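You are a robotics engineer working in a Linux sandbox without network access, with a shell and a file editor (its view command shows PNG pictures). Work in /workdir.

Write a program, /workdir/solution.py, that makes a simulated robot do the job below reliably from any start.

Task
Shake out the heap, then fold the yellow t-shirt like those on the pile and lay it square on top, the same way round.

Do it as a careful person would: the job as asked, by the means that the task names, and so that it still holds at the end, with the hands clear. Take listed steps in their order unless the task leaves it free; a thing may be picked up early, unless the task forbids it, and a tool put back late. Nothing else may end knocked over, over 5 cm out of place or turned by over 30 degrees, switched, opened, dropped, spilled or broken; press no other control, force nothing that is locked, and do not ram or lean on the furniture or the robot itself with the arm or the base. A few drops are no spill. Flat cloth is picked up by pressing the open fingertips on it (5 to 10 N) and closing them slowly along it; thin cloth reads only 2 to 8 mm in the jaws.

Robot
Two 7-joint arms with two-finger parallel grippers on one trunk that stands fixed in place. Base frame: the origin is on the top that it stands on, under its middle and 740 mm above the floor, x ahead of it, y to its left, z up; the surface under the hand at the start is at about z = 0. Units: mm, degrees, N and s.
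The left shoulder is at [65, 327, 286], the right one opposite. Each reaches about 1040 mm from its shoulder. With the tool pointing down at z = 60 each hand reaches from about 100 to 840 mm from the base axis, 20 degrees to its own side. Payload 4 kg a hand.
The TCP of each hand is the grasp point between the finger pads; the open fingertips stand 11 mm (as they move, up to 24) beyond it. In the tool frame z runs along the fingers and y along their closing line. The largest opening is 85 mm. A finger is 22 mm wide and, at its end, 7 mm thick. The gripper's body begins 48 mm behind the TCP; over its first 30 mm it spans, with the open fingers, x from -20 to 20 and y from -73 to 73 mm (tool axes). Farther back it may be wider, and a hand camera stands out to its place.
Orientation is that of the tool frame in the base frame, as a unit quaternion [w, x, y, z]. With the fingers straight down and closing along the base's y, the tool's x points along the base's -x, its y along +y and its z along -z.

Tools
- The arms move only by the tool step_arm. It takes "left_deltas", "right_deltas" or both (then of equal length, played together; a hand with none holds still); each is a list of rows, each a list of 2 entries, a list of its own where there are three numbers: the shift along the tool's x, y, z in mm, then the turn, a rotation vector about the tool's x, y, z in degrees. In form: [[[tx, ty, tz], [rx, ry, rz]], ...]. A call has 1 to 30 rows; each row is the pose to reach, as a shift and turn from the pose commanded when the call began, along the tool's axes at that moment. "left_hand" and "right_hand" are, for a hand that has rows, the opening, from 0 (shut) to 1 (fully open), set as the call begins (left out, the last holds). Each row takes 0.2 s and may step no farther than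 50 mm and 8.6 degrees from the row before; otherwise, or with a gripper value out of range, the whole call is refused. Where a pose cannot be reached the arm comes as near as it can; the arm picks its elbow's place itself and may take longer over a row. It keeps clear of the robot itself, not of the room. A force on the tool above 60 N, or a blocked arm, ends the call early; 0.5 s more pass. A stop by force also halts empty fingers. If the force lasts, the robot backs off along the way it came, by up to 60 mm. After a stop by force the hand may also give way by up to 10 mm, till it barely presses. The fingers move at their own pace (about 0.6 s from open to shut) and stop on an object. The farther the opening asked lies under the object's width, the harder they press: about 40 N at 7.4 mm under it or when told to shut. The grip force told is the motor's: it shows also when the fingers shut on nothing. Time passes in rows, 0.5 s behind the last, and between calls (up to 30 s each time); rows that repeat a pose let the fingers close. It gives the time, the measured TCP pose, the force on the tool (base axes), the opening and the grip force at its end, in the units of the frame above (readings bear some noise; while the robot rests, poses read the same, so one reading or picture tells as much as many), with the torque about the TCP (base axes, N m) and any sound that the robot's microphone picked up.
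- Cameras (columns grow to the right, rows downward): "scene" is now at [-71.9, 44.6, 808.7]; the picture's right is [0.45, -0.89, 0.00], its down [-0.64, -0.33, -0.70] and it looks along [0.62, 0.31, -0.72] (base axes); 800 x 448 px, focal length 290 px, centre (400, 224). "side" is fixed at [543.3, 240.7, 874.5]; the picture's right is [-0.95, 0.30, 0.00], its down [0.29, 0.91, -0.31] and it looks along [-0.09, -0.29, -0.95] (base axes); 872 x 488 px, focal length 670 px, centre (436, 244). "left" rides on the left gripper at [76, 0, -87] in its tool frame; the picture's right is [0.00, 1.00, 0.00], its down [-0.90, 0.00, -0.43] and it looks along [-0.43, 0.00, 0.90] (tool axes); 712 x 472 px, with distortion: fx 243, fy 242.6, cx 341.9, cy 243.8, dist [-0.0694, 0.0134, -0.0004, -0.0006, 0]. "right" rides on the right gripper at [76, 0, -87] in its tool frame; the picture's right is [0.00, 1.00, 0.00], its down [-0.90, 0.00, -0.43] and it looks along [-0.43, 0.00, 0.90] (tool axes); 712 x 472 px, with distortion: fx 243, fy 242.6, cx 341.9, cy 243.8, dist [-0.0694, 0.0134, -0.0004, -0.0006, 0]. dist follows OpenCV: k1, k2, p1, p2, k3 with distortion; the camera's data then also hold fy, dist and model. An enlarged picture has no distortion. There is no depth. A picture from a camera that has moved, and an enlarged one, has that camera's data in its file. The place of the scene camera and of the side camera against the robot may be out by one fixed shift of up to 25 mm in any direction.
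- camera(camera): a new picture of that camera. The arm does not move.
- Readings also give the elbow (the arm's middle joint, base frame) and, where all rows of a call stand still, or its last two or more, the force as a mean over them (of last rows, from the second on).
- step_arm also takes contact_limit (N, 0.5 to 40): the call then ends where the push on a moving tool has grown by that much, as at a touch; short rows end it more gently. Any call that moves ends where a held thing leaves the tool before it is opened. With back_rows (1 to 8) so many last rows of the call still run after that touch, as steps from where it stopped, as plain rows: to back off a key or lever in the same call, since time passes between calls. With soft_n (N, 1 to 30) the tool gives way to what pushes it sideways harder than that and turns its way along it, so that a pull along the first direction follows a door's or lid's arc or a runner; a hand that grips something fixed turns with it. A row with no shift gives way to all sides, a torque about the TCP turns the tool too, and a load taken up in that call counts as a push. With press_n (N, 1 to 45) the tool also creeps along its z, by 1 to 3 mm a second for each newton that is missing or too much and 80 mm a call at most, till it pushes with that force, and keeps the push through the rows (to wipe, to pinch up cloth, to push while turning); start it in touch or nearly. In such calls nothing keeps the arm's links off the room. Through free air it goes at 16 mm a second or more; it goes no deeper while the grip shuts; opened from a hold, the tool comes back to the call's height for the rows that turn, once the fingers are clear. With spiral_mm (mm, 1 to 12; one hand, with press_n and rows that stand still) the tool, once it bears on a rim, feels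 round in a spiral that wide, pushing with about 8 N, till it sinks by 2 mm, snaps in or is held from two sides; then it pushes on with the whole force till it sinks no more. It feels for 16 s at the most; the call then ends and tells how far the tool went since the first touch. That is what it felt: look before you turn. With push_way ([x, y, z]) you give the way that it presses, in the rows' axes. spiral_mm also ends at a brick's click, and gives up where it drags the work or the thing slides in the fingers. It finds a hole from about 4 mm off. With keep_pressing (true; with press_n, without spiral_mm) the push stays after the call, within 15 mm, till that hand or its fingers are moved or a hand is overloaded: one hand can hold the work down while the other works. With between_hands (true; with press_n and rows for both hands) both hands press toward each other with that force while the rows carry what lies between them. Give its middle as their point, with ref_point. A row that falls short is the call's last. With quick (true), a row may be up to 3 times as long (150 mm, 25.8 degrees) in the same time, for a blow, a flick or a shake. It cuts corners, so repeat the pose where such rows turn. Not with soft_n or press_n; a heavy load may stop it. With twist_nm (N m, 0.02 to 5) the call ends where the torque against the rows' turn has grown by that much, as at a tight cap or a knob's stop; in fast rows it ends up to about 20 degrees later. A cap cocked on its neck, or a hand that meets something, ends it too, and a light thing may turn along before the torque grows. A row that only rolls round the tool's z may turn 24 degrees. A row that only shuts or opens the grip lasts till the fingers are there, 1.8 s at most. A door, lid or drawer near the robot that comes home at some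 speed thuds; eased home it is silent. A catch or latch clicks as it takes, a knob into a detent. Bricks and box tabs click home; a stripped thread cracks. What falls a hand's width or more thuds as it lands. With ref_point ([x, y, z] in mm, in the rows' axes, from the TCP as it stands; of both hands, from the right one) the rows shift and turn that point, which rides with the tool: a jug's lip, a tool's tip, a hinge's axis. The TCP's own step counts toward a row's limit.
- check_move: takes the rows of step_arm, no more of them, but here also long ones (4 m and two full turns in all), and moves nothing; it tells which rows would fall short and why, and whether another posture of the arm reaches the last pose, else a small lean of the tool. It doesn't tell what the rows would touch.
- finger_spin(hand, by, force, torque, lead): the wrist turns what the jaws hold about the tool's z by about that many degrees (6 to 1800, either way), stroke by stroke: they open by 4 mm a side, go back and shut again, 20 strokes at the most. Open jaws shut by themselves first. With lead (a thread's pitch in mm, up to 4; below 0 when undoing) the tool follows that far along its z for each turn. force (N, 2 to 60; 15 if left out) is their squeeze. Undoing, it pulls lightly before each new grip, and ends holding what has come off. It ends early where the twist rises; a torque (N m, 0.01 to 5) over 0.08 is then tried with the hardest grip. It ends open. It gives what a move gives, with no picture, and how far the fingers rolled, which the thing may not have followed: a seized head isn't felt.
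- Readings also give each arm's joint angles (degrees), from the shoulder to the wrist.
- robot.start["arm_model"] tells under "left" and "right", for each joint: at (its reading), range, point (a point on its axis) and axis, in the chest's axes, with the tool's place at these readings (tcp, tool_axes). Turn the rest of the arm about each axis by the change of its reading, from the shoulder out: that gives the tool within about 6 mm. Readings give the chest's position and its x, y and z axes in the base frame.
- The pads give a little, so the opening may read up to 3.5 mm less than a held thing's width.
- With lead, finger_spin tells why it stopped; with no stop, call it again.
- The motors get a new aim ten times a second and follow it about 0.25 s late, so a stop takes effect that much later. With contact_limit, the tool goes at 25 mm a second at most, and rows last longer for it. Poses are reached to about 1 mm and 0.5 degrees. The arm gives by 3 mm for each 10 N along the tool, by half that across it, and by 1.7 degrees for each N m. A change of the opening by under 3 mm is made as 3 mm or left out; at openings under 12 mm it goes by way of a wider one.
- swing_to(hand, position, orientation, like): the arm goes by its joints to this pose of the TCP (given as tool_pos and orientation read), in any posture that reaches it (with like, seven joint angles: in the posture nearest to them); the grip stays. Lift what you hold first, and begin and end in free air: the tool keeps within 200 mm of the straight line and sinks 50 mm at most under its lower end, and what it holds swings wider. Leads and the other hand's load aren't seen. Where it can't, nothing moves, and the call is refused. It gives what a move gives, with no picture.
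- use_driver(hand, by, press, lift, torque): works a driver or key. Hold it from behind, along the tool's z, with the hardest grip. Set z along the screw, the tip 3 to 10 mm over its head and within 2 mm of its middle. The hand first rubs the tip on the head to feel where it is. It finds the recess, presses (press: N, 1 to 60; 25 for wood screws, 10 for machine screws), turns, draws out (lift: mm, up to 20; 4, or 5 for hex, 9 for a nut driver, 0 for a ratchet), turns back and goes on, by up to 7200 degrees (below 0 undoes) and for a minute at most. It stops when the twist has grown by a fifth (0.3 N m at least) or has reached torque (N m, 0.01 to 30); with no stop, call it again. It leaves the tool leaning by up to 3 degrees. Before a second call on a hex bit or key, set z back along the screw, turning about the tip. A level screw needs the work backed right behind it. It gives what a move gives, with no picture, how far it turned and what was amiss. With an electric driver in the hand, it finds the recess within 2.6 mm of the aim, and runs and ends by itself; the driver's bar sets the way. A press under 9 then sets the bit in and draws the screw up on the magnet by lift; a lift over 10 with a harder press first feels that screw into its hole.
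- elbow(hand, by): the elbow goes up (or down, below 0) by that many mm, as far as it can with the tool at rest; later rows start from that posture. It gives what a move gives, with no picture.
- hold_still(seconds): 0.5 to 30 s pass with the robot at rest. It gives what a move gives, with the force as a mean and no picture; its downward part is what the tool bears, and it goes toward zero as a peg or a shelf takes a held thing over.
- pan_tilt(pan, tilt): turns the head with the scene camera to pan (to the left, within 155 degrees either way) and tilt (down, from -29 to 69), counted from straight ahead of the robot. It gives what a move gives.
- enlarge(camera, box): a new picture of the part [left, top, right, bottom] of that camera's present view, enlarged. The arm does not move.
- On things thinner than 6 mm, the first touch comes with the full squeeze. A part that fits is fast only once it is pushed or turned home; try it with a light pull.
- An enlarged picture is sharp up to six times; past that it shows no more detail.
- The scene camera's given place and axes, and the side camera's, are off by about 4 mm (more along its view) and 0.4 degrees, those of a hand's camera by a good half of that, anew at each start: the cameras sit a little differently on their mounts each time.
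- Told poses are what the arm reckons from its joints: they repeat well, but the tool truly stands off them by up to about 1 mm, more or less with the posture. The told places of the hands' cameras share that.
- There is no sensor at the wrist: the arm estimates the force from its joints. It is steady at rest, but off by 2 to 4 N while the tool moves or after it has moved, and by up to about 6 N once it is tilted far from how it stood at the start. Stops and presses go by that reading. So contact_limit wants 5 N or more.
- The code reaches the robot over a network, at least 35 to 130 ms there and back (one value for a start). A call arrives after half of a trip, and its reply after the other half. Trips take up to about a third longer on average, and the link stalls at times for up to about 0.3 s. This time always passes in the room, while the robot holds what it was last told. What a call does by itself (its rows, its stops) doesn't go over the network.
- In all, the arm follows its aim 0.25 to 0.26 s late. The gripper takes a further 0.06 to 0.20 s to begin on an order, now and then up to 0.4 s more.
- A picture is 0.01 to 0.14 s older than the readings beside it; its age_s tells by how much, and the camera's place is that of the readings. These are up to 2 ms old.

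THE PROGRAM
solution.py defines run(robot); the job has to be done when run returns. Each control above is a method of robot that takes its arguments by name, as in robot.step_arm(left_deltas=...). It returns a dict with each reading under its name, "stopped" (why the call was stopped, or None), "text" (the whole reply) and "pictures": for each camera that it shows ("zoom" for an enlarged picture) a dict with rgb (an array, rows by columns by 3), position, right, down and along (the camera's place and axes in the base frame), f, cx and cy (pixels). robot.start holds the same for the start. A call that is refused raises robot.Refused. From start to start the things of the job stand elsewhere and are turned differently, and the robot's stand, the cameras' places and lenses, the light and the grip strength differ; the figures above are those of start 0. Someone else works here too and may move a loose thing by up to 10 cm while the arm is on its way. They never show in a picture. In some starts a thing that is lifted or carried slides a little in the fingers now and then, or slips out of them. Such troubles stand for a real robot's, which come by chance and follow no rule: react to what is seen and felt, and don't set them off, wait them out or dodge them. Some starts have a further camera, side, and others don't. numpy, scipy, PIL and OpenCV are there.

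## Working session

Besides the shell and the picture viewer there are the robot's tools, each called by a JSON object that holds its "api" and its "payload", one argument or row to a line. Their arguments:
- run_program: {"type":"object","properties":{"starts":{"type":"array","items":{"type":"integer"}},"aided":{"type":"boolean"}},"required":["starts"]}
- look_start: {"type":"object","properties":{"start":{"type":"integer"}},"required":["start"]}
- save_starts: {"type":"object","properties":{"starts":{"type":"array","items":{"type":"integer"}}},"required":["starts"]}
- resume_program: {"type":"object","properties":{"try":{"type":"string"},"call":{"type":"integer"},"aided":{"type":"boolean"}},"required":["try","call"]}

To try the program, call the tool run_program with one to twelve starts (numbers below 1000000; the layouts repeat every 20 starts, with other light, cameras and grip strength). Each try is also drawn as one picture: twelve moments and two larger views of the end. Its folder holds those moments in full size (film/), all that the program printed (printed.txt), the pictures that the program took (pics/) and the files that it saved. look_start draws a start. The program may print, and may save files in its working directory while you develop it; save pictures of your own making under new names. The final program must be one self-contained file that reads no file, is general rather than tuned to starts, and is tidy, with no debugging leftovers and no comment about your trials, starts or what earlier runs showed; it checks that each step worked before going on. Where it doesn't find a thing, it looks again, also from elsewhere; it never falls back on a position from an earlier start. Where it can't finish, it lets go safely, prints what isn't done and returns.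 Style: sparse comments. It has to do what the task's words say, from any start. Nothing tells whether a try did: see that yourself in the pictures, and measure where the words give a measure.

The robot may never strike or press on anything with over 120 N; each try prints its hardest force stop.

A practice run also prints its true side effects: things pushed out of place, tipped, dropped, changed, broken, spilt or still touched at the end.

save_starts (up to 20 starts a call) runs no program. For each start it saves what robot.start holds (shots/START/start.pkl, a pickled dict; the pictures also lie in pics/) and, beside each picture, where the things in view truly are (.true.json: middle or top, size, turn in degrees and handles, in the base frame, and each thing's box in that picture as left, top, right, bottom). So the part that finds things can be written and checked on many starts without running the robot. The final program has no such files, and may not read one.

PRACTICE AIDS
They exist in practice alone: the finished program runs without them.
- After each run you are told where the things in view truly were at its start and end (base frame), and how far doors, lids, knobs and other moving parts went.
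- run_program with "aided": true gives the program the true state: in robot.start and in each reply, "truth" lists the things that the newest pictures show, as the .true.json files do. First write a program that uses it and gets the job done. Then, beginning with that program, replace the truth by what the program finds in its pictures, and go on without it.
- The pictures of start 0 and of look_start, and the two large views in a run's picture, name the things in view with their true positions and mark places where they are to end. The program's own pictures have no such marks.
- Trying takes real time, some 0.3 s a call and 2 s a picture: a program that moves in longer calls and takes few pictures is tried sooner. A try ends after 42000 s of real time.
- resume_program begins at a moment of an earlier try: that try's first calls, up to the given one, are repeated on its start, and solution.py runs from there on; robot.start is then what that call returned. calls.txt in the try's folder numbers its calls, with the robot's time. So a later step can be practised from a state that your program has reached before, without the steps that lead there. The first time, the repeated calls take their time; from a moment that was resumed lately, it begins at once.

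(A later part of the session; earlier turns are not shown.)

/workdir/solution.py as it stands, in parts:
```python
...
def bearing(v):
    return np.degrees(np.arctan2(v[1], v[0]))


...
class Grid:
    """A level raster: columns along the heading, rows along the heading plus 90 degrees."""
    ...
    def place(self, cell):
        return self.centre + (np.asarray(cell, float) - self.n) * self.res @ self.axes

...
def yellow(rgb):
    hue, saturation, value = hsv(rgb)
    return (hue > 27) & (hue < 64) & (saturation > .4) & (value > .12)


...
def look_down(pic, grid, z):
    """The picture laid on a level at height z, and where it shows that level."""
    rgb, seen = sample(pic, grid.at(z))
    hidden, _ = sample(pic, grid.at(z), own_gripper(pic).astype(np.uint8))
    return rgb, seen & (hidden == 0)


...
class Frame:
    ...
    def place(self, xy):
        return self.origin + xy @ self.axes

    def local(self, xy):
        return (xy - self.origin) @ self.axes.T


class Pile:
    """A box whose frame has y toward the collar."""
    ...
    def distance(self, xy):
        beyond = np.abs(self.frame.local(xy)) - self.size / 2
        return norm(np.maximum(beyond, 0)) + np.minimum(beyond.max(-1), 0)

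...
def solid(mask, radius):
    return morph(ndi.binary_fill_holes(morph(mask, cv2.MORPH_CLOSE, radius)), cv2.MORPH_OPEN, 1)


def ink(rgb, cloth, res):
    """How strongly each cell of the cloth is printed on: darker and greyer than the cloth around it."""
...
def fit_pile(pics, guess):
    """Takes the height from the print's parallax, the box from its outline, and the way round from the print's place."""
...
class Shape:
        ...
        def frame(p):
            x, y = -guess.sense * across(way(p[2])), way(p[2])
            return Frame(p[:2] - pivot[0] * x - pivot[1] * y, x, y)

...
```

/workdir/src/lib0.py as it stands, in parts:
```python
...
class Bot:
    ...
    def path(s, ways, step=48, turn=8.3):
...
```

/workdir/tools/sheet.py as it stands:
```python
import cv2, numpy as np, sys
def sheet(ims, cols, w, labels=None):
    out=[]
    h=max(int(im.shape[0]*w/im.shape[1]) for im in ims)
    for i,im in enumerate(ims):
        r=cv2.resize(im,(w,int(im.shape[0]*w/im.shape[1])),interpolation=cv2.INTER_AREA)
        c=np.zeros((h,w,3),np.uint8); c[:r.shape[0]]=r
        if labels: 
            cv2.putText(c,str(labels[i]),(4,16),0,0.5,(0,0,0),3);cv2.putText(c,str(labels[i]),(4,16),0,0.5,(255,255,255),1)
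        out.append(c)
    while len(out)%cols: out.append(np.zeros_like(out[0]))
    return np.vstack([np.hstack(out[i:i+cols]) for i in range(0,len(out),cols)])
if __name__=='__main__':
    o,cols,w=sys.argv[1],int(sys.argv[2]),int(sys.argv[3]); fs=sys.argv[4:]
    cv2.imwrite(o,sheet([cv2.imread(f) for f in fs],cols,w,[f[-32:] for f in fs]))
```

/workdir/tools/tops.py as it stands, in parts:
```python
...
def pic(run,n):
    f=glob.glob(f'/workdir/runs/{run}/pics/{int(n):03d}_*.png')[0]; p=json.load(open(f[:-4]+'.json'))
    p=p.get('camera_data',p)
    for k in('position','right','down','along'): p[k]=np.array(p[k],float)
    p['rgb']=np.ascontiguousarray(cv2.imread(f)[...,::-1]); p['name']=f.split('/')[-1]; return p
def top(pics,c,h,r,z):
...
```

View /workdir/v/c.png

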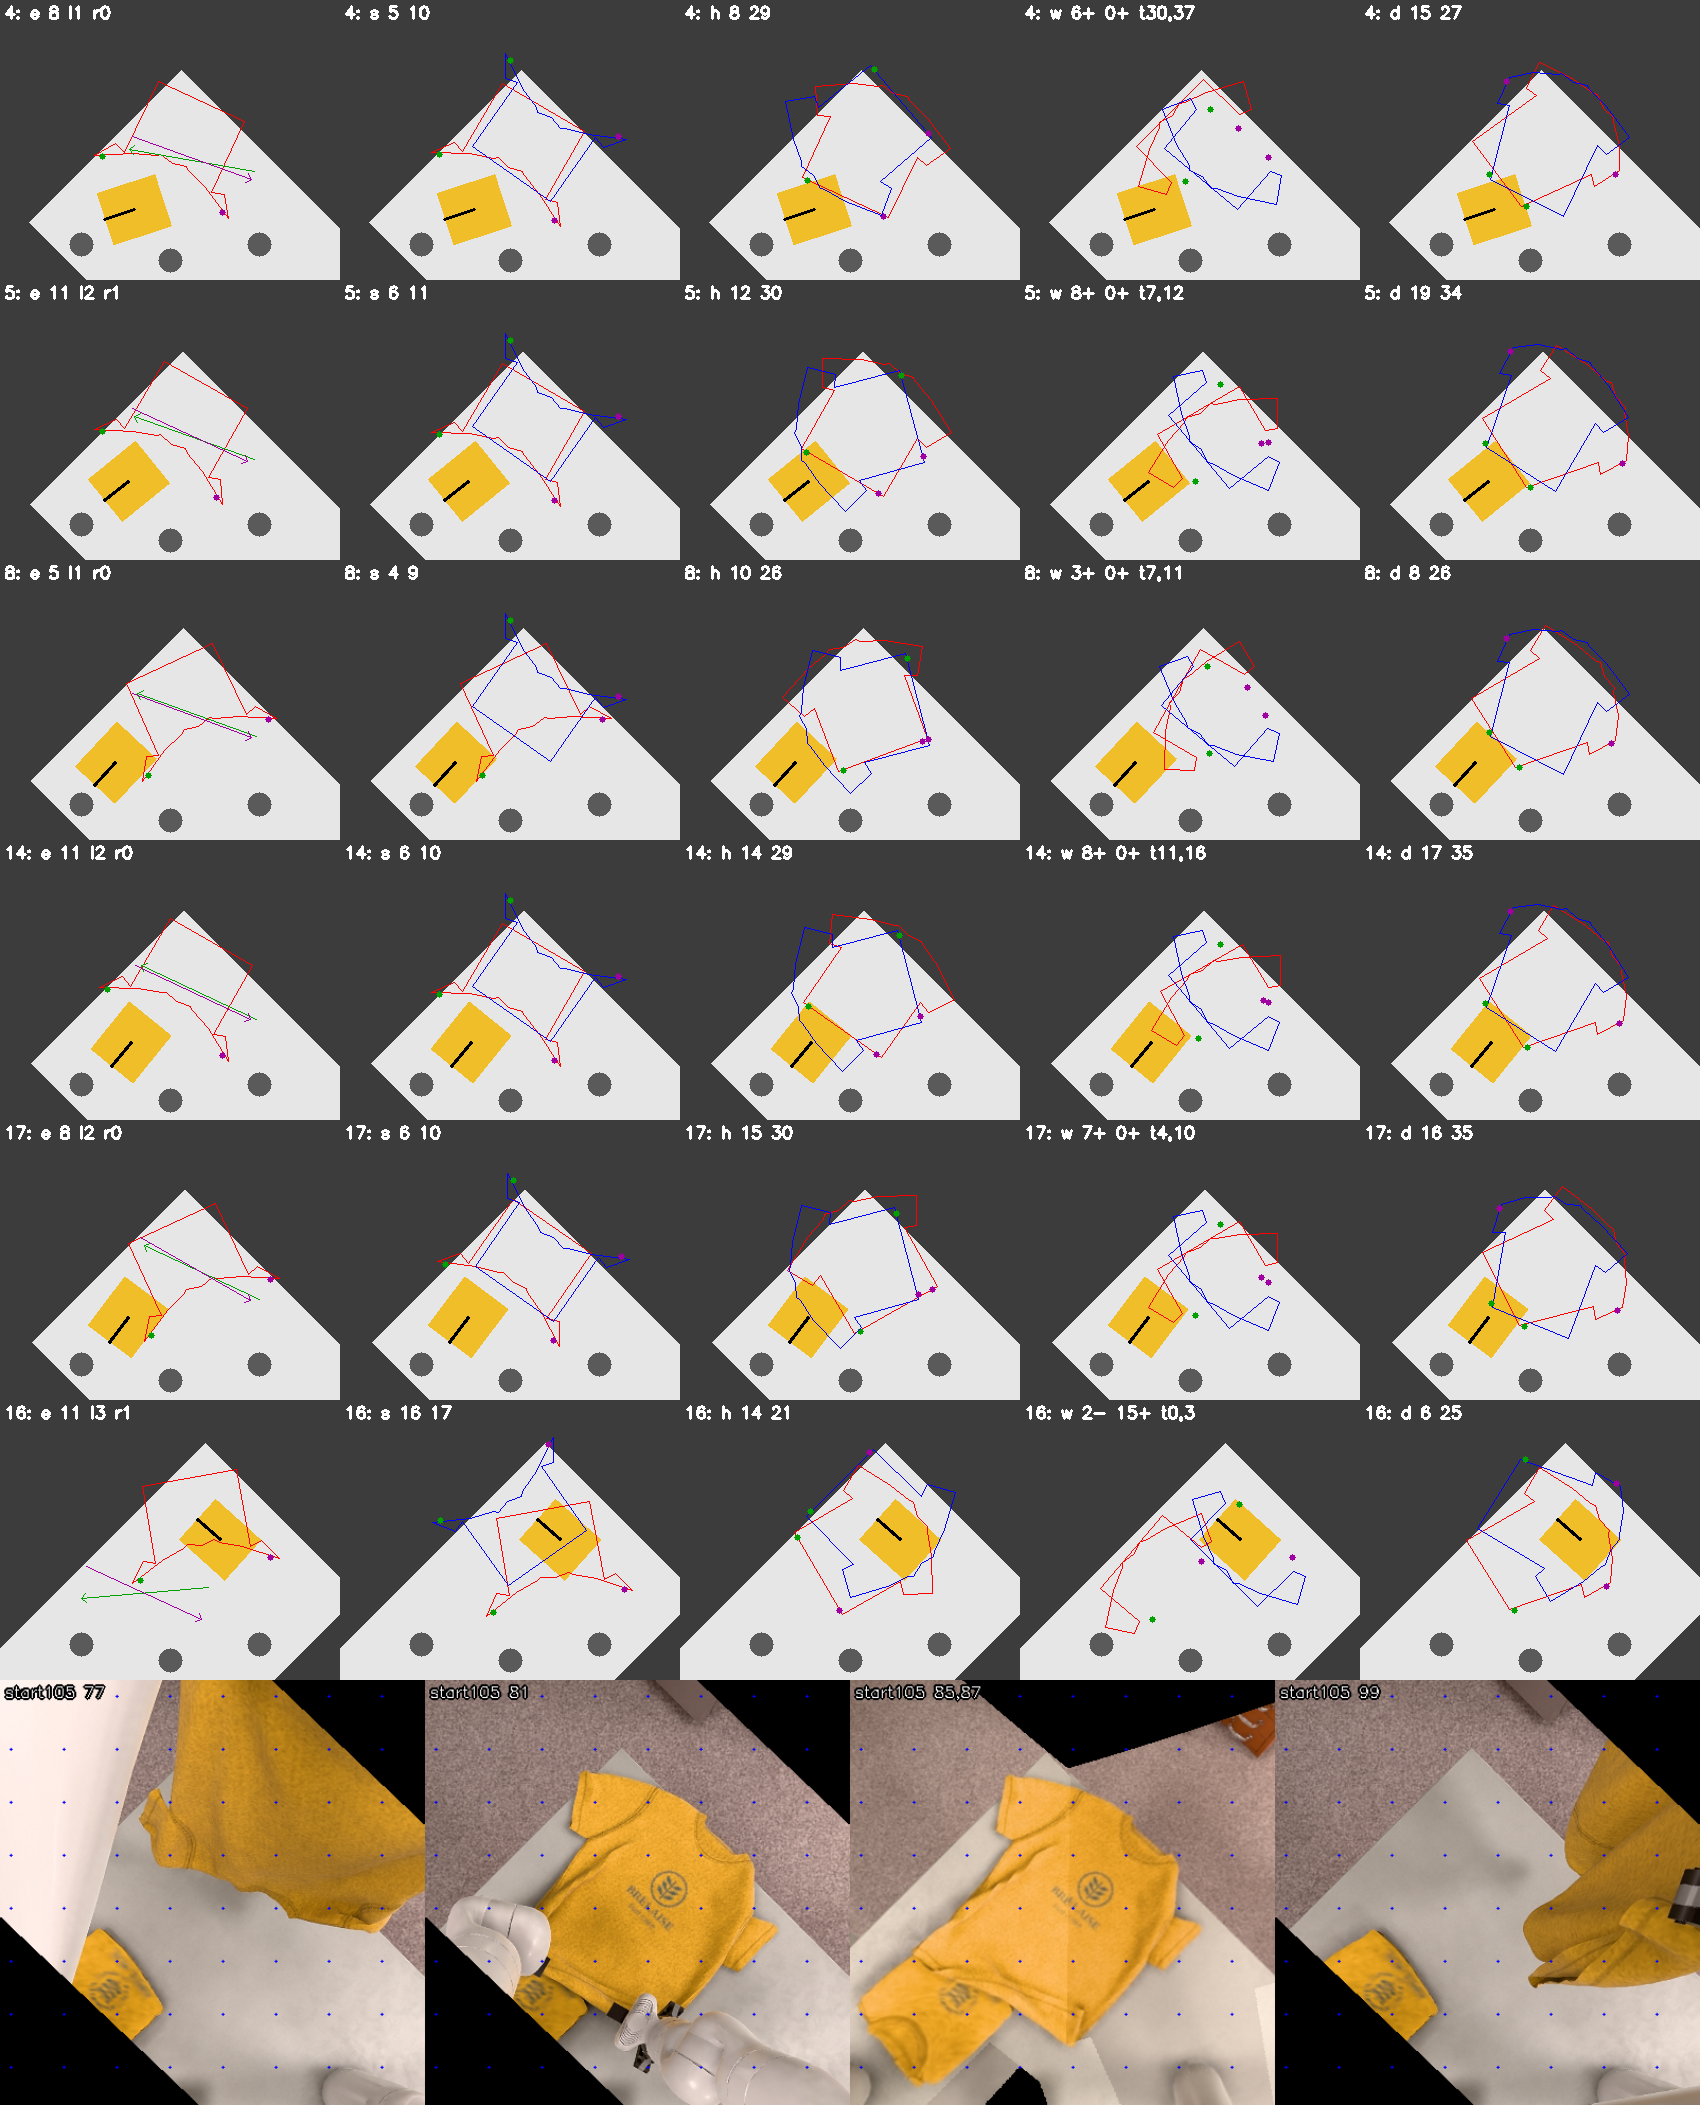

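```bash
cd /workdir && cat runs/011_start109/pics/111_left.json | tr -d '\n ' | cut -c1-600; echo; ls runs/011_start103/pics/*.png | sed 's/.*\///; s/.png//' | awk '$0>"098" && $0<"110"' | tr '\n' ' '; cat > /tmp/t.py <<'E'
import sys; sys.path[:0]=['/workdir','/workdir/tools']
import solution as S, numpy as np, cv2
from tops import pic, top
from sheet import sheet
ims=[]
for run,ns,T in (('011_start109',(109,111),(315,524,130)),('011_start103',(103,105),(267,421,117))):
    pics=[pic(run,n) for n in ns]
    for p in pics:
        im=top([p],T[:2],200,1,41); P=S.Pile(*T,215,244,41)
        c=P.frame.place(np.array([[1,1],[1,-1],[-1,-1],[-1,1]])*P.size/2); cv2.polylines(im,[np.c_[T[1]+200-c[:,1],T[0]+200-c[:,0]].astype(np.int32)],True,(255,0,0)); ims.append(im)
        g=S.Grid(T[:2],150,1); rgb,seen=S.look_down(p,g,41); cl=S.solid(S.yellow(rgb),2)&(P.distance(g.xy)<-15); k=S.ink(rgb,cl,1); print(run,p['name'],p.get('age_s'),p['position'],'ink',np.round(P.frame.local((k[...,None]*g.xy).sum((0,1))/k.sum()),1).tolist())
        q=S.fit_pile([p],S.Pile(*T,203,228,41)); print('   single',q.frame.origin,round(S.bearing(q.frame.y),1),q.size)
cv2.imwrite('/workdir/v/a.png',sheet(ims,4,401))
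E
python3 /tmp/t.py
```

```text
{"position":[259.9,602.6,459.3],"right":[0.8128,-0.5826,-0.0022],"down":[-0.5492,-0.7675,0.3308],"along":[-0.1944,-0.2675,-0.9437],"f":243.0,"cx":341.9,"cy":243.8,"fy":242.6,"dist":[-0.0694,0.0134,-0.0004,-0.0006,0],"model":"radial","age_s":0.046}

099_side 104_left 106_left 108_left 109_right 011_start109 109_left.png 0.03 [388. 425. 457.] ink [3.5, -56.8]
   single [323. 517.] 134.0 [197. 223.]
011_start109 111_left.png 0.046 [260. 603. 459.] ink [4.7, -52.3]
   single [316. 527.] 134.0 [199. 221.]Traceback (most recent call last):
  File "/tmp/t.py", line 7, in <module>
    pics=[pic(run,n) for n in ns]
          ~~~^^^^^^^
  File "/workdir/tools/tops.py", line 6, in pic
    f=glob.glob(f'/workdir/runs/{run}/pics/{int(n):03d}_*.png')[0]; p=json.load(open(f[:-4]+'.json'))
      ~~~~~~~~~~~~~~~~~~~~~~~~~~~~~~~~~~~~~~~~~~~~~~~~~~~~~~~~~^^^
IndexError: list index out of range
```

View /workdir/v/a.png

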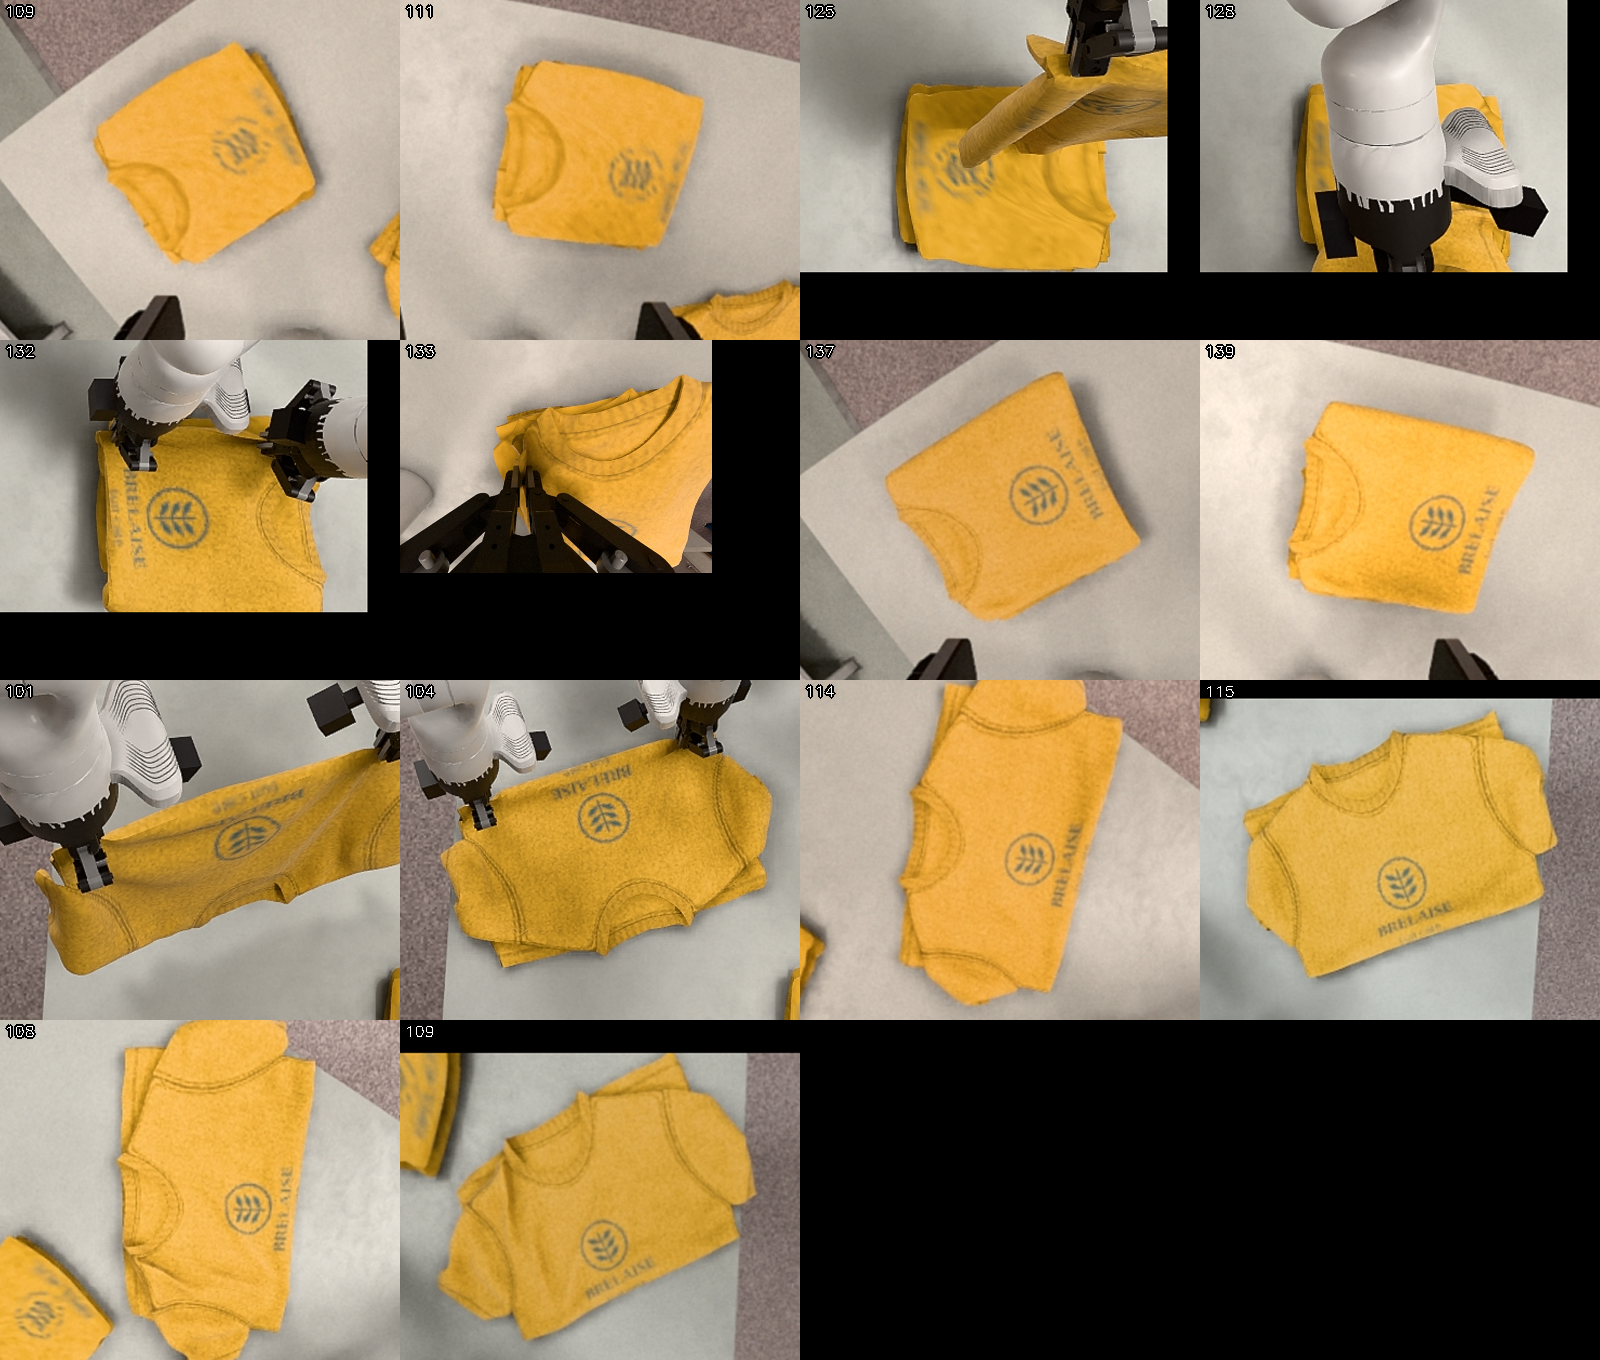

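```bash
cd /workdir && rm -f v/a.png && sed -i 's/(103,105)/(104,106)/' /tmp/t.py && python3 /tmp/t.py
```

```text
011_start109 109_left.png 0.03 [388. 425. 457.] ink [3.5, -56.8]
   single [323. 517.] 134.0 [197. 223.]
011_start109 111_left.png 0.046 [260. 603. 459.] ink [4.7, -52.3]
   single [316. 527.] 134.0 [199. 221.]
011_start103 104_left.png 0.024 [376. 307. 450.] ink [-5.3, -55.4]
   single [273. 415.] 114.2 [197. 221.]
011_start103 106_left.png 0.027 [274. 560. 449.] ink [-2.9, -50.0]
   single [268. 424.] 116.4 [195. 223.]
```

View /workdir/v/a.png

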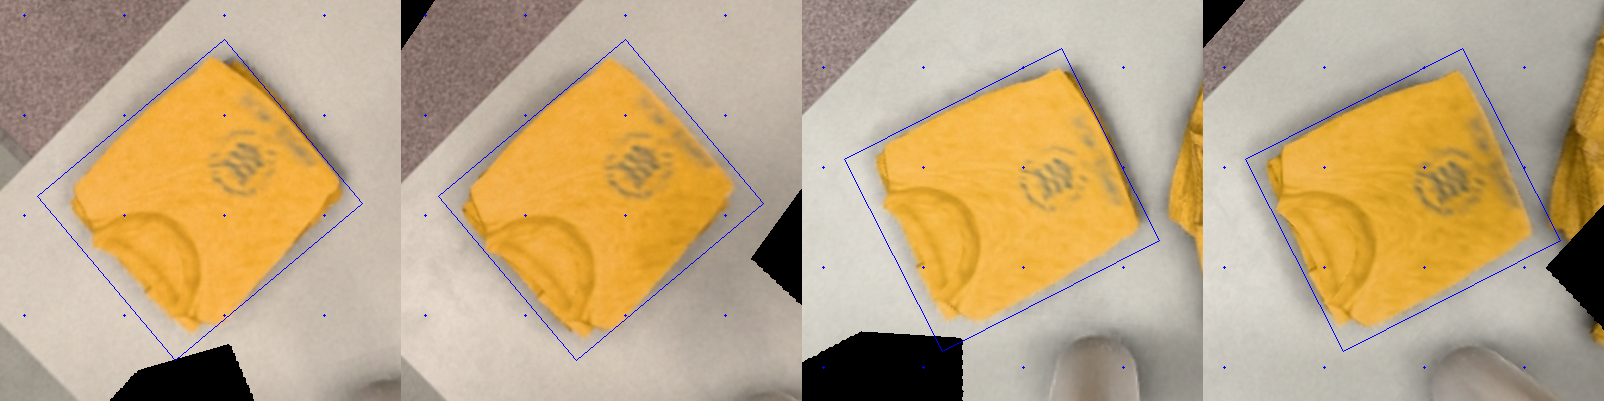

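```bash
cd /workdir && grep -B7 'LOST the cloth' runs/011_start101/log.txt | grep -v ' camera ' | sed 's/q\[[^]]*\]//g' | cut -c1-250; grep ' t=' runs/011_start109/log.txt | awk '{split($2,a,"="); d=a[2]-p; p=a[2]; split($3,b,"/"); k=b[2]; if(k!=last){printf "%s %s:", (NR>1?" |":""), k}; printf " %.1f", d; last=k}' | cut -c1-1200; echo; grep -E 'stretch|/shake' runs/011_start10[39]/log.txt | sed 's/q\[[^]]*\]//g; s/^[^#]*//' | cut -c1-140 | tail -6
```

```text
  #123 t=202.4 spread/carry 9 L[611. 137. 418.] F[-1.  0. -1.] w7.1  R[ 409. -107.  418.] F[-2.  2. -3.] w4.8   
  #124 t=205.9 spread/stretch 6 L[650. 185. 419.] F[-2. -2. -1.] w7.1  R[ 368. -155.  420.] F[ 2.  4. -3.] w4.8  STOP stopped in row 4 (right hand): the force on the tool changed by as much as was asked; the commanded pose now lies on the row's line,
  #125 t=208.8 spread/shake 10 L[644. 179. 419.] F[-1. -2. -1.] w7.1  R[ 373. -148.  419.] F[-0.  4. -1.] w4.8   
  #127 t=210.9 spread/stretch 4 L[659. 195. 419.] F[-0. -1.  0.] w4.8  R[ 358. -167.  418.] F[-1.  3. -2.] w4.3  STOP stopped in row 2 (right hand): the force on the tool changed by as much as was asked; the commanded pose now lies on the row's line,
span 448
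  #128 t=212.4 spread_by_ends/spread 3 L[789.  69. 379.] F[-3.  0.  1.] w0.0  R[ 512. -278.  385.] F[ 0.  2. -1.] w4.3   
LOST the cloth slipped out
--
  #151 t=242.5 take_tail/pinch 5 R[287.   4.  30.] F[0. 1. 1.] w46.3   
  #152 t=243.4 take_tail/pinch 2 R[287.   4.  25.] F[0. 1. 2.] w46.3   
  #153 t=245.1 take_tail/pinch 3 R[288.   4.  27.] F[-0.  3.  8.] w6.4   
  #154 t=245.9 take_tail/pinch 1 R[285.   3.  31.] F[ 0.  4. -1.] w6.4   
plan ends 3.2 [350. 150.] -40 1.0
  #155 t=248.3 spread/carry 9 L[625. 151. 418.] F[-1. -1.  0.] w6.9  R[ 398. -121.  419.] F[-1.  3. -1.] w6.0   
  #156 t=252.5 spread/stretch 5 L[679. 223. 419.] F[-1. -1.  1.] w0.0  R[ 337. -192.  419.] F[ 1.  3. -2.] w6.0  STOP stopped in row 4 (left hand): the held thing left the tool; the commanded pose is now the measured one NOTE ['stopped in row 4 (left
LOST the cloth slipped out
 survey: 7.8 7.5 1.5 1.1 1.6 | take_heap: 4.7 1.2 1.2 1.5 0.8 | take_tail: 2.7 3.5 1.5 | pinch: 2.0 1.6 1.0 1.9 0.8 | release: 1.3 1.2 | take_tail: 4.2 4.5 2.7 | pinch: 1.4 1.5 1.0 1.7 1.0 | carry: 3.4 | stretch: 3.8 | shake: 2.6 | stretch: 1.5 | spread: 1.4 4.0 | release: 1.5 2.9 | view: 2.7 | pinch: 3.3 1.5 3.1 1.0 1.7 0.8 | carry: 3.2 | stretch: 2.7 | shake: 2.8 | stretch: 2.0 | spread: 1.2 4.0 | release: 1.4 2.0 | view: 2.6 | pinch: 3.6 1.8 1.0 1.9 1.5 | carry: 2.9 | shake: 2.7 | spread: 1.5 2.8 | release: 1.4 2.0 | view_pile: 3.1 2.1 | view: 2.6 | pinch: 3.3 1.8 1.0 1.4 0.8 | stack: 1.7 4.0 2.3 2.8 | release: 1.5 1.4 | view_pile: 3.6 1.4 | : 1.5 1.0

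#44 t=74.2 spread/shake 10 L[658. 460. 420.] F[-2.  2. -4.] w3.5  R[457.  21. 421.] F[1. 0. 2.] w3.5   
#46 t=75.7 spread/stretch 3 L[663. 469. 416.] F[ 0. -0. -3.] w3.5  R[454.  12. 418.] F[ 2. -0.  0.] w3.5  STOP stopped in row 2 (left hand):
#62 t=105.5 spread/stretch 3 L[374. 495. 430.] F[ 1. -3. -2.] w3.5  R[373. -54. 431.] F[1. 3. 2.] w3.2  STOP stopped in row 3 (left hand): t
#63 t=108.3 spread/shake 10 L[373. 474. 430.] F[ 0.  1. -2.] w3.5  R[374. -34. 429.] F[-0.  0.  2.] w3.2   
#65 t=110.3 spread/stretch 2 L[375. 494. 429.] F[ 1. -2. -4.] w3.5  R[372. -54. 430.] F[2. 2. 0.] w3.2  STOP stopped in row 2 (left hand): t
#80 t=136.9 spread/shake 10 L[255. 210. 310.] F[ 1. -1. -2.] w3.5  R[508.  91. 309.] F[ 1. -1. -0.] w3.2   
```

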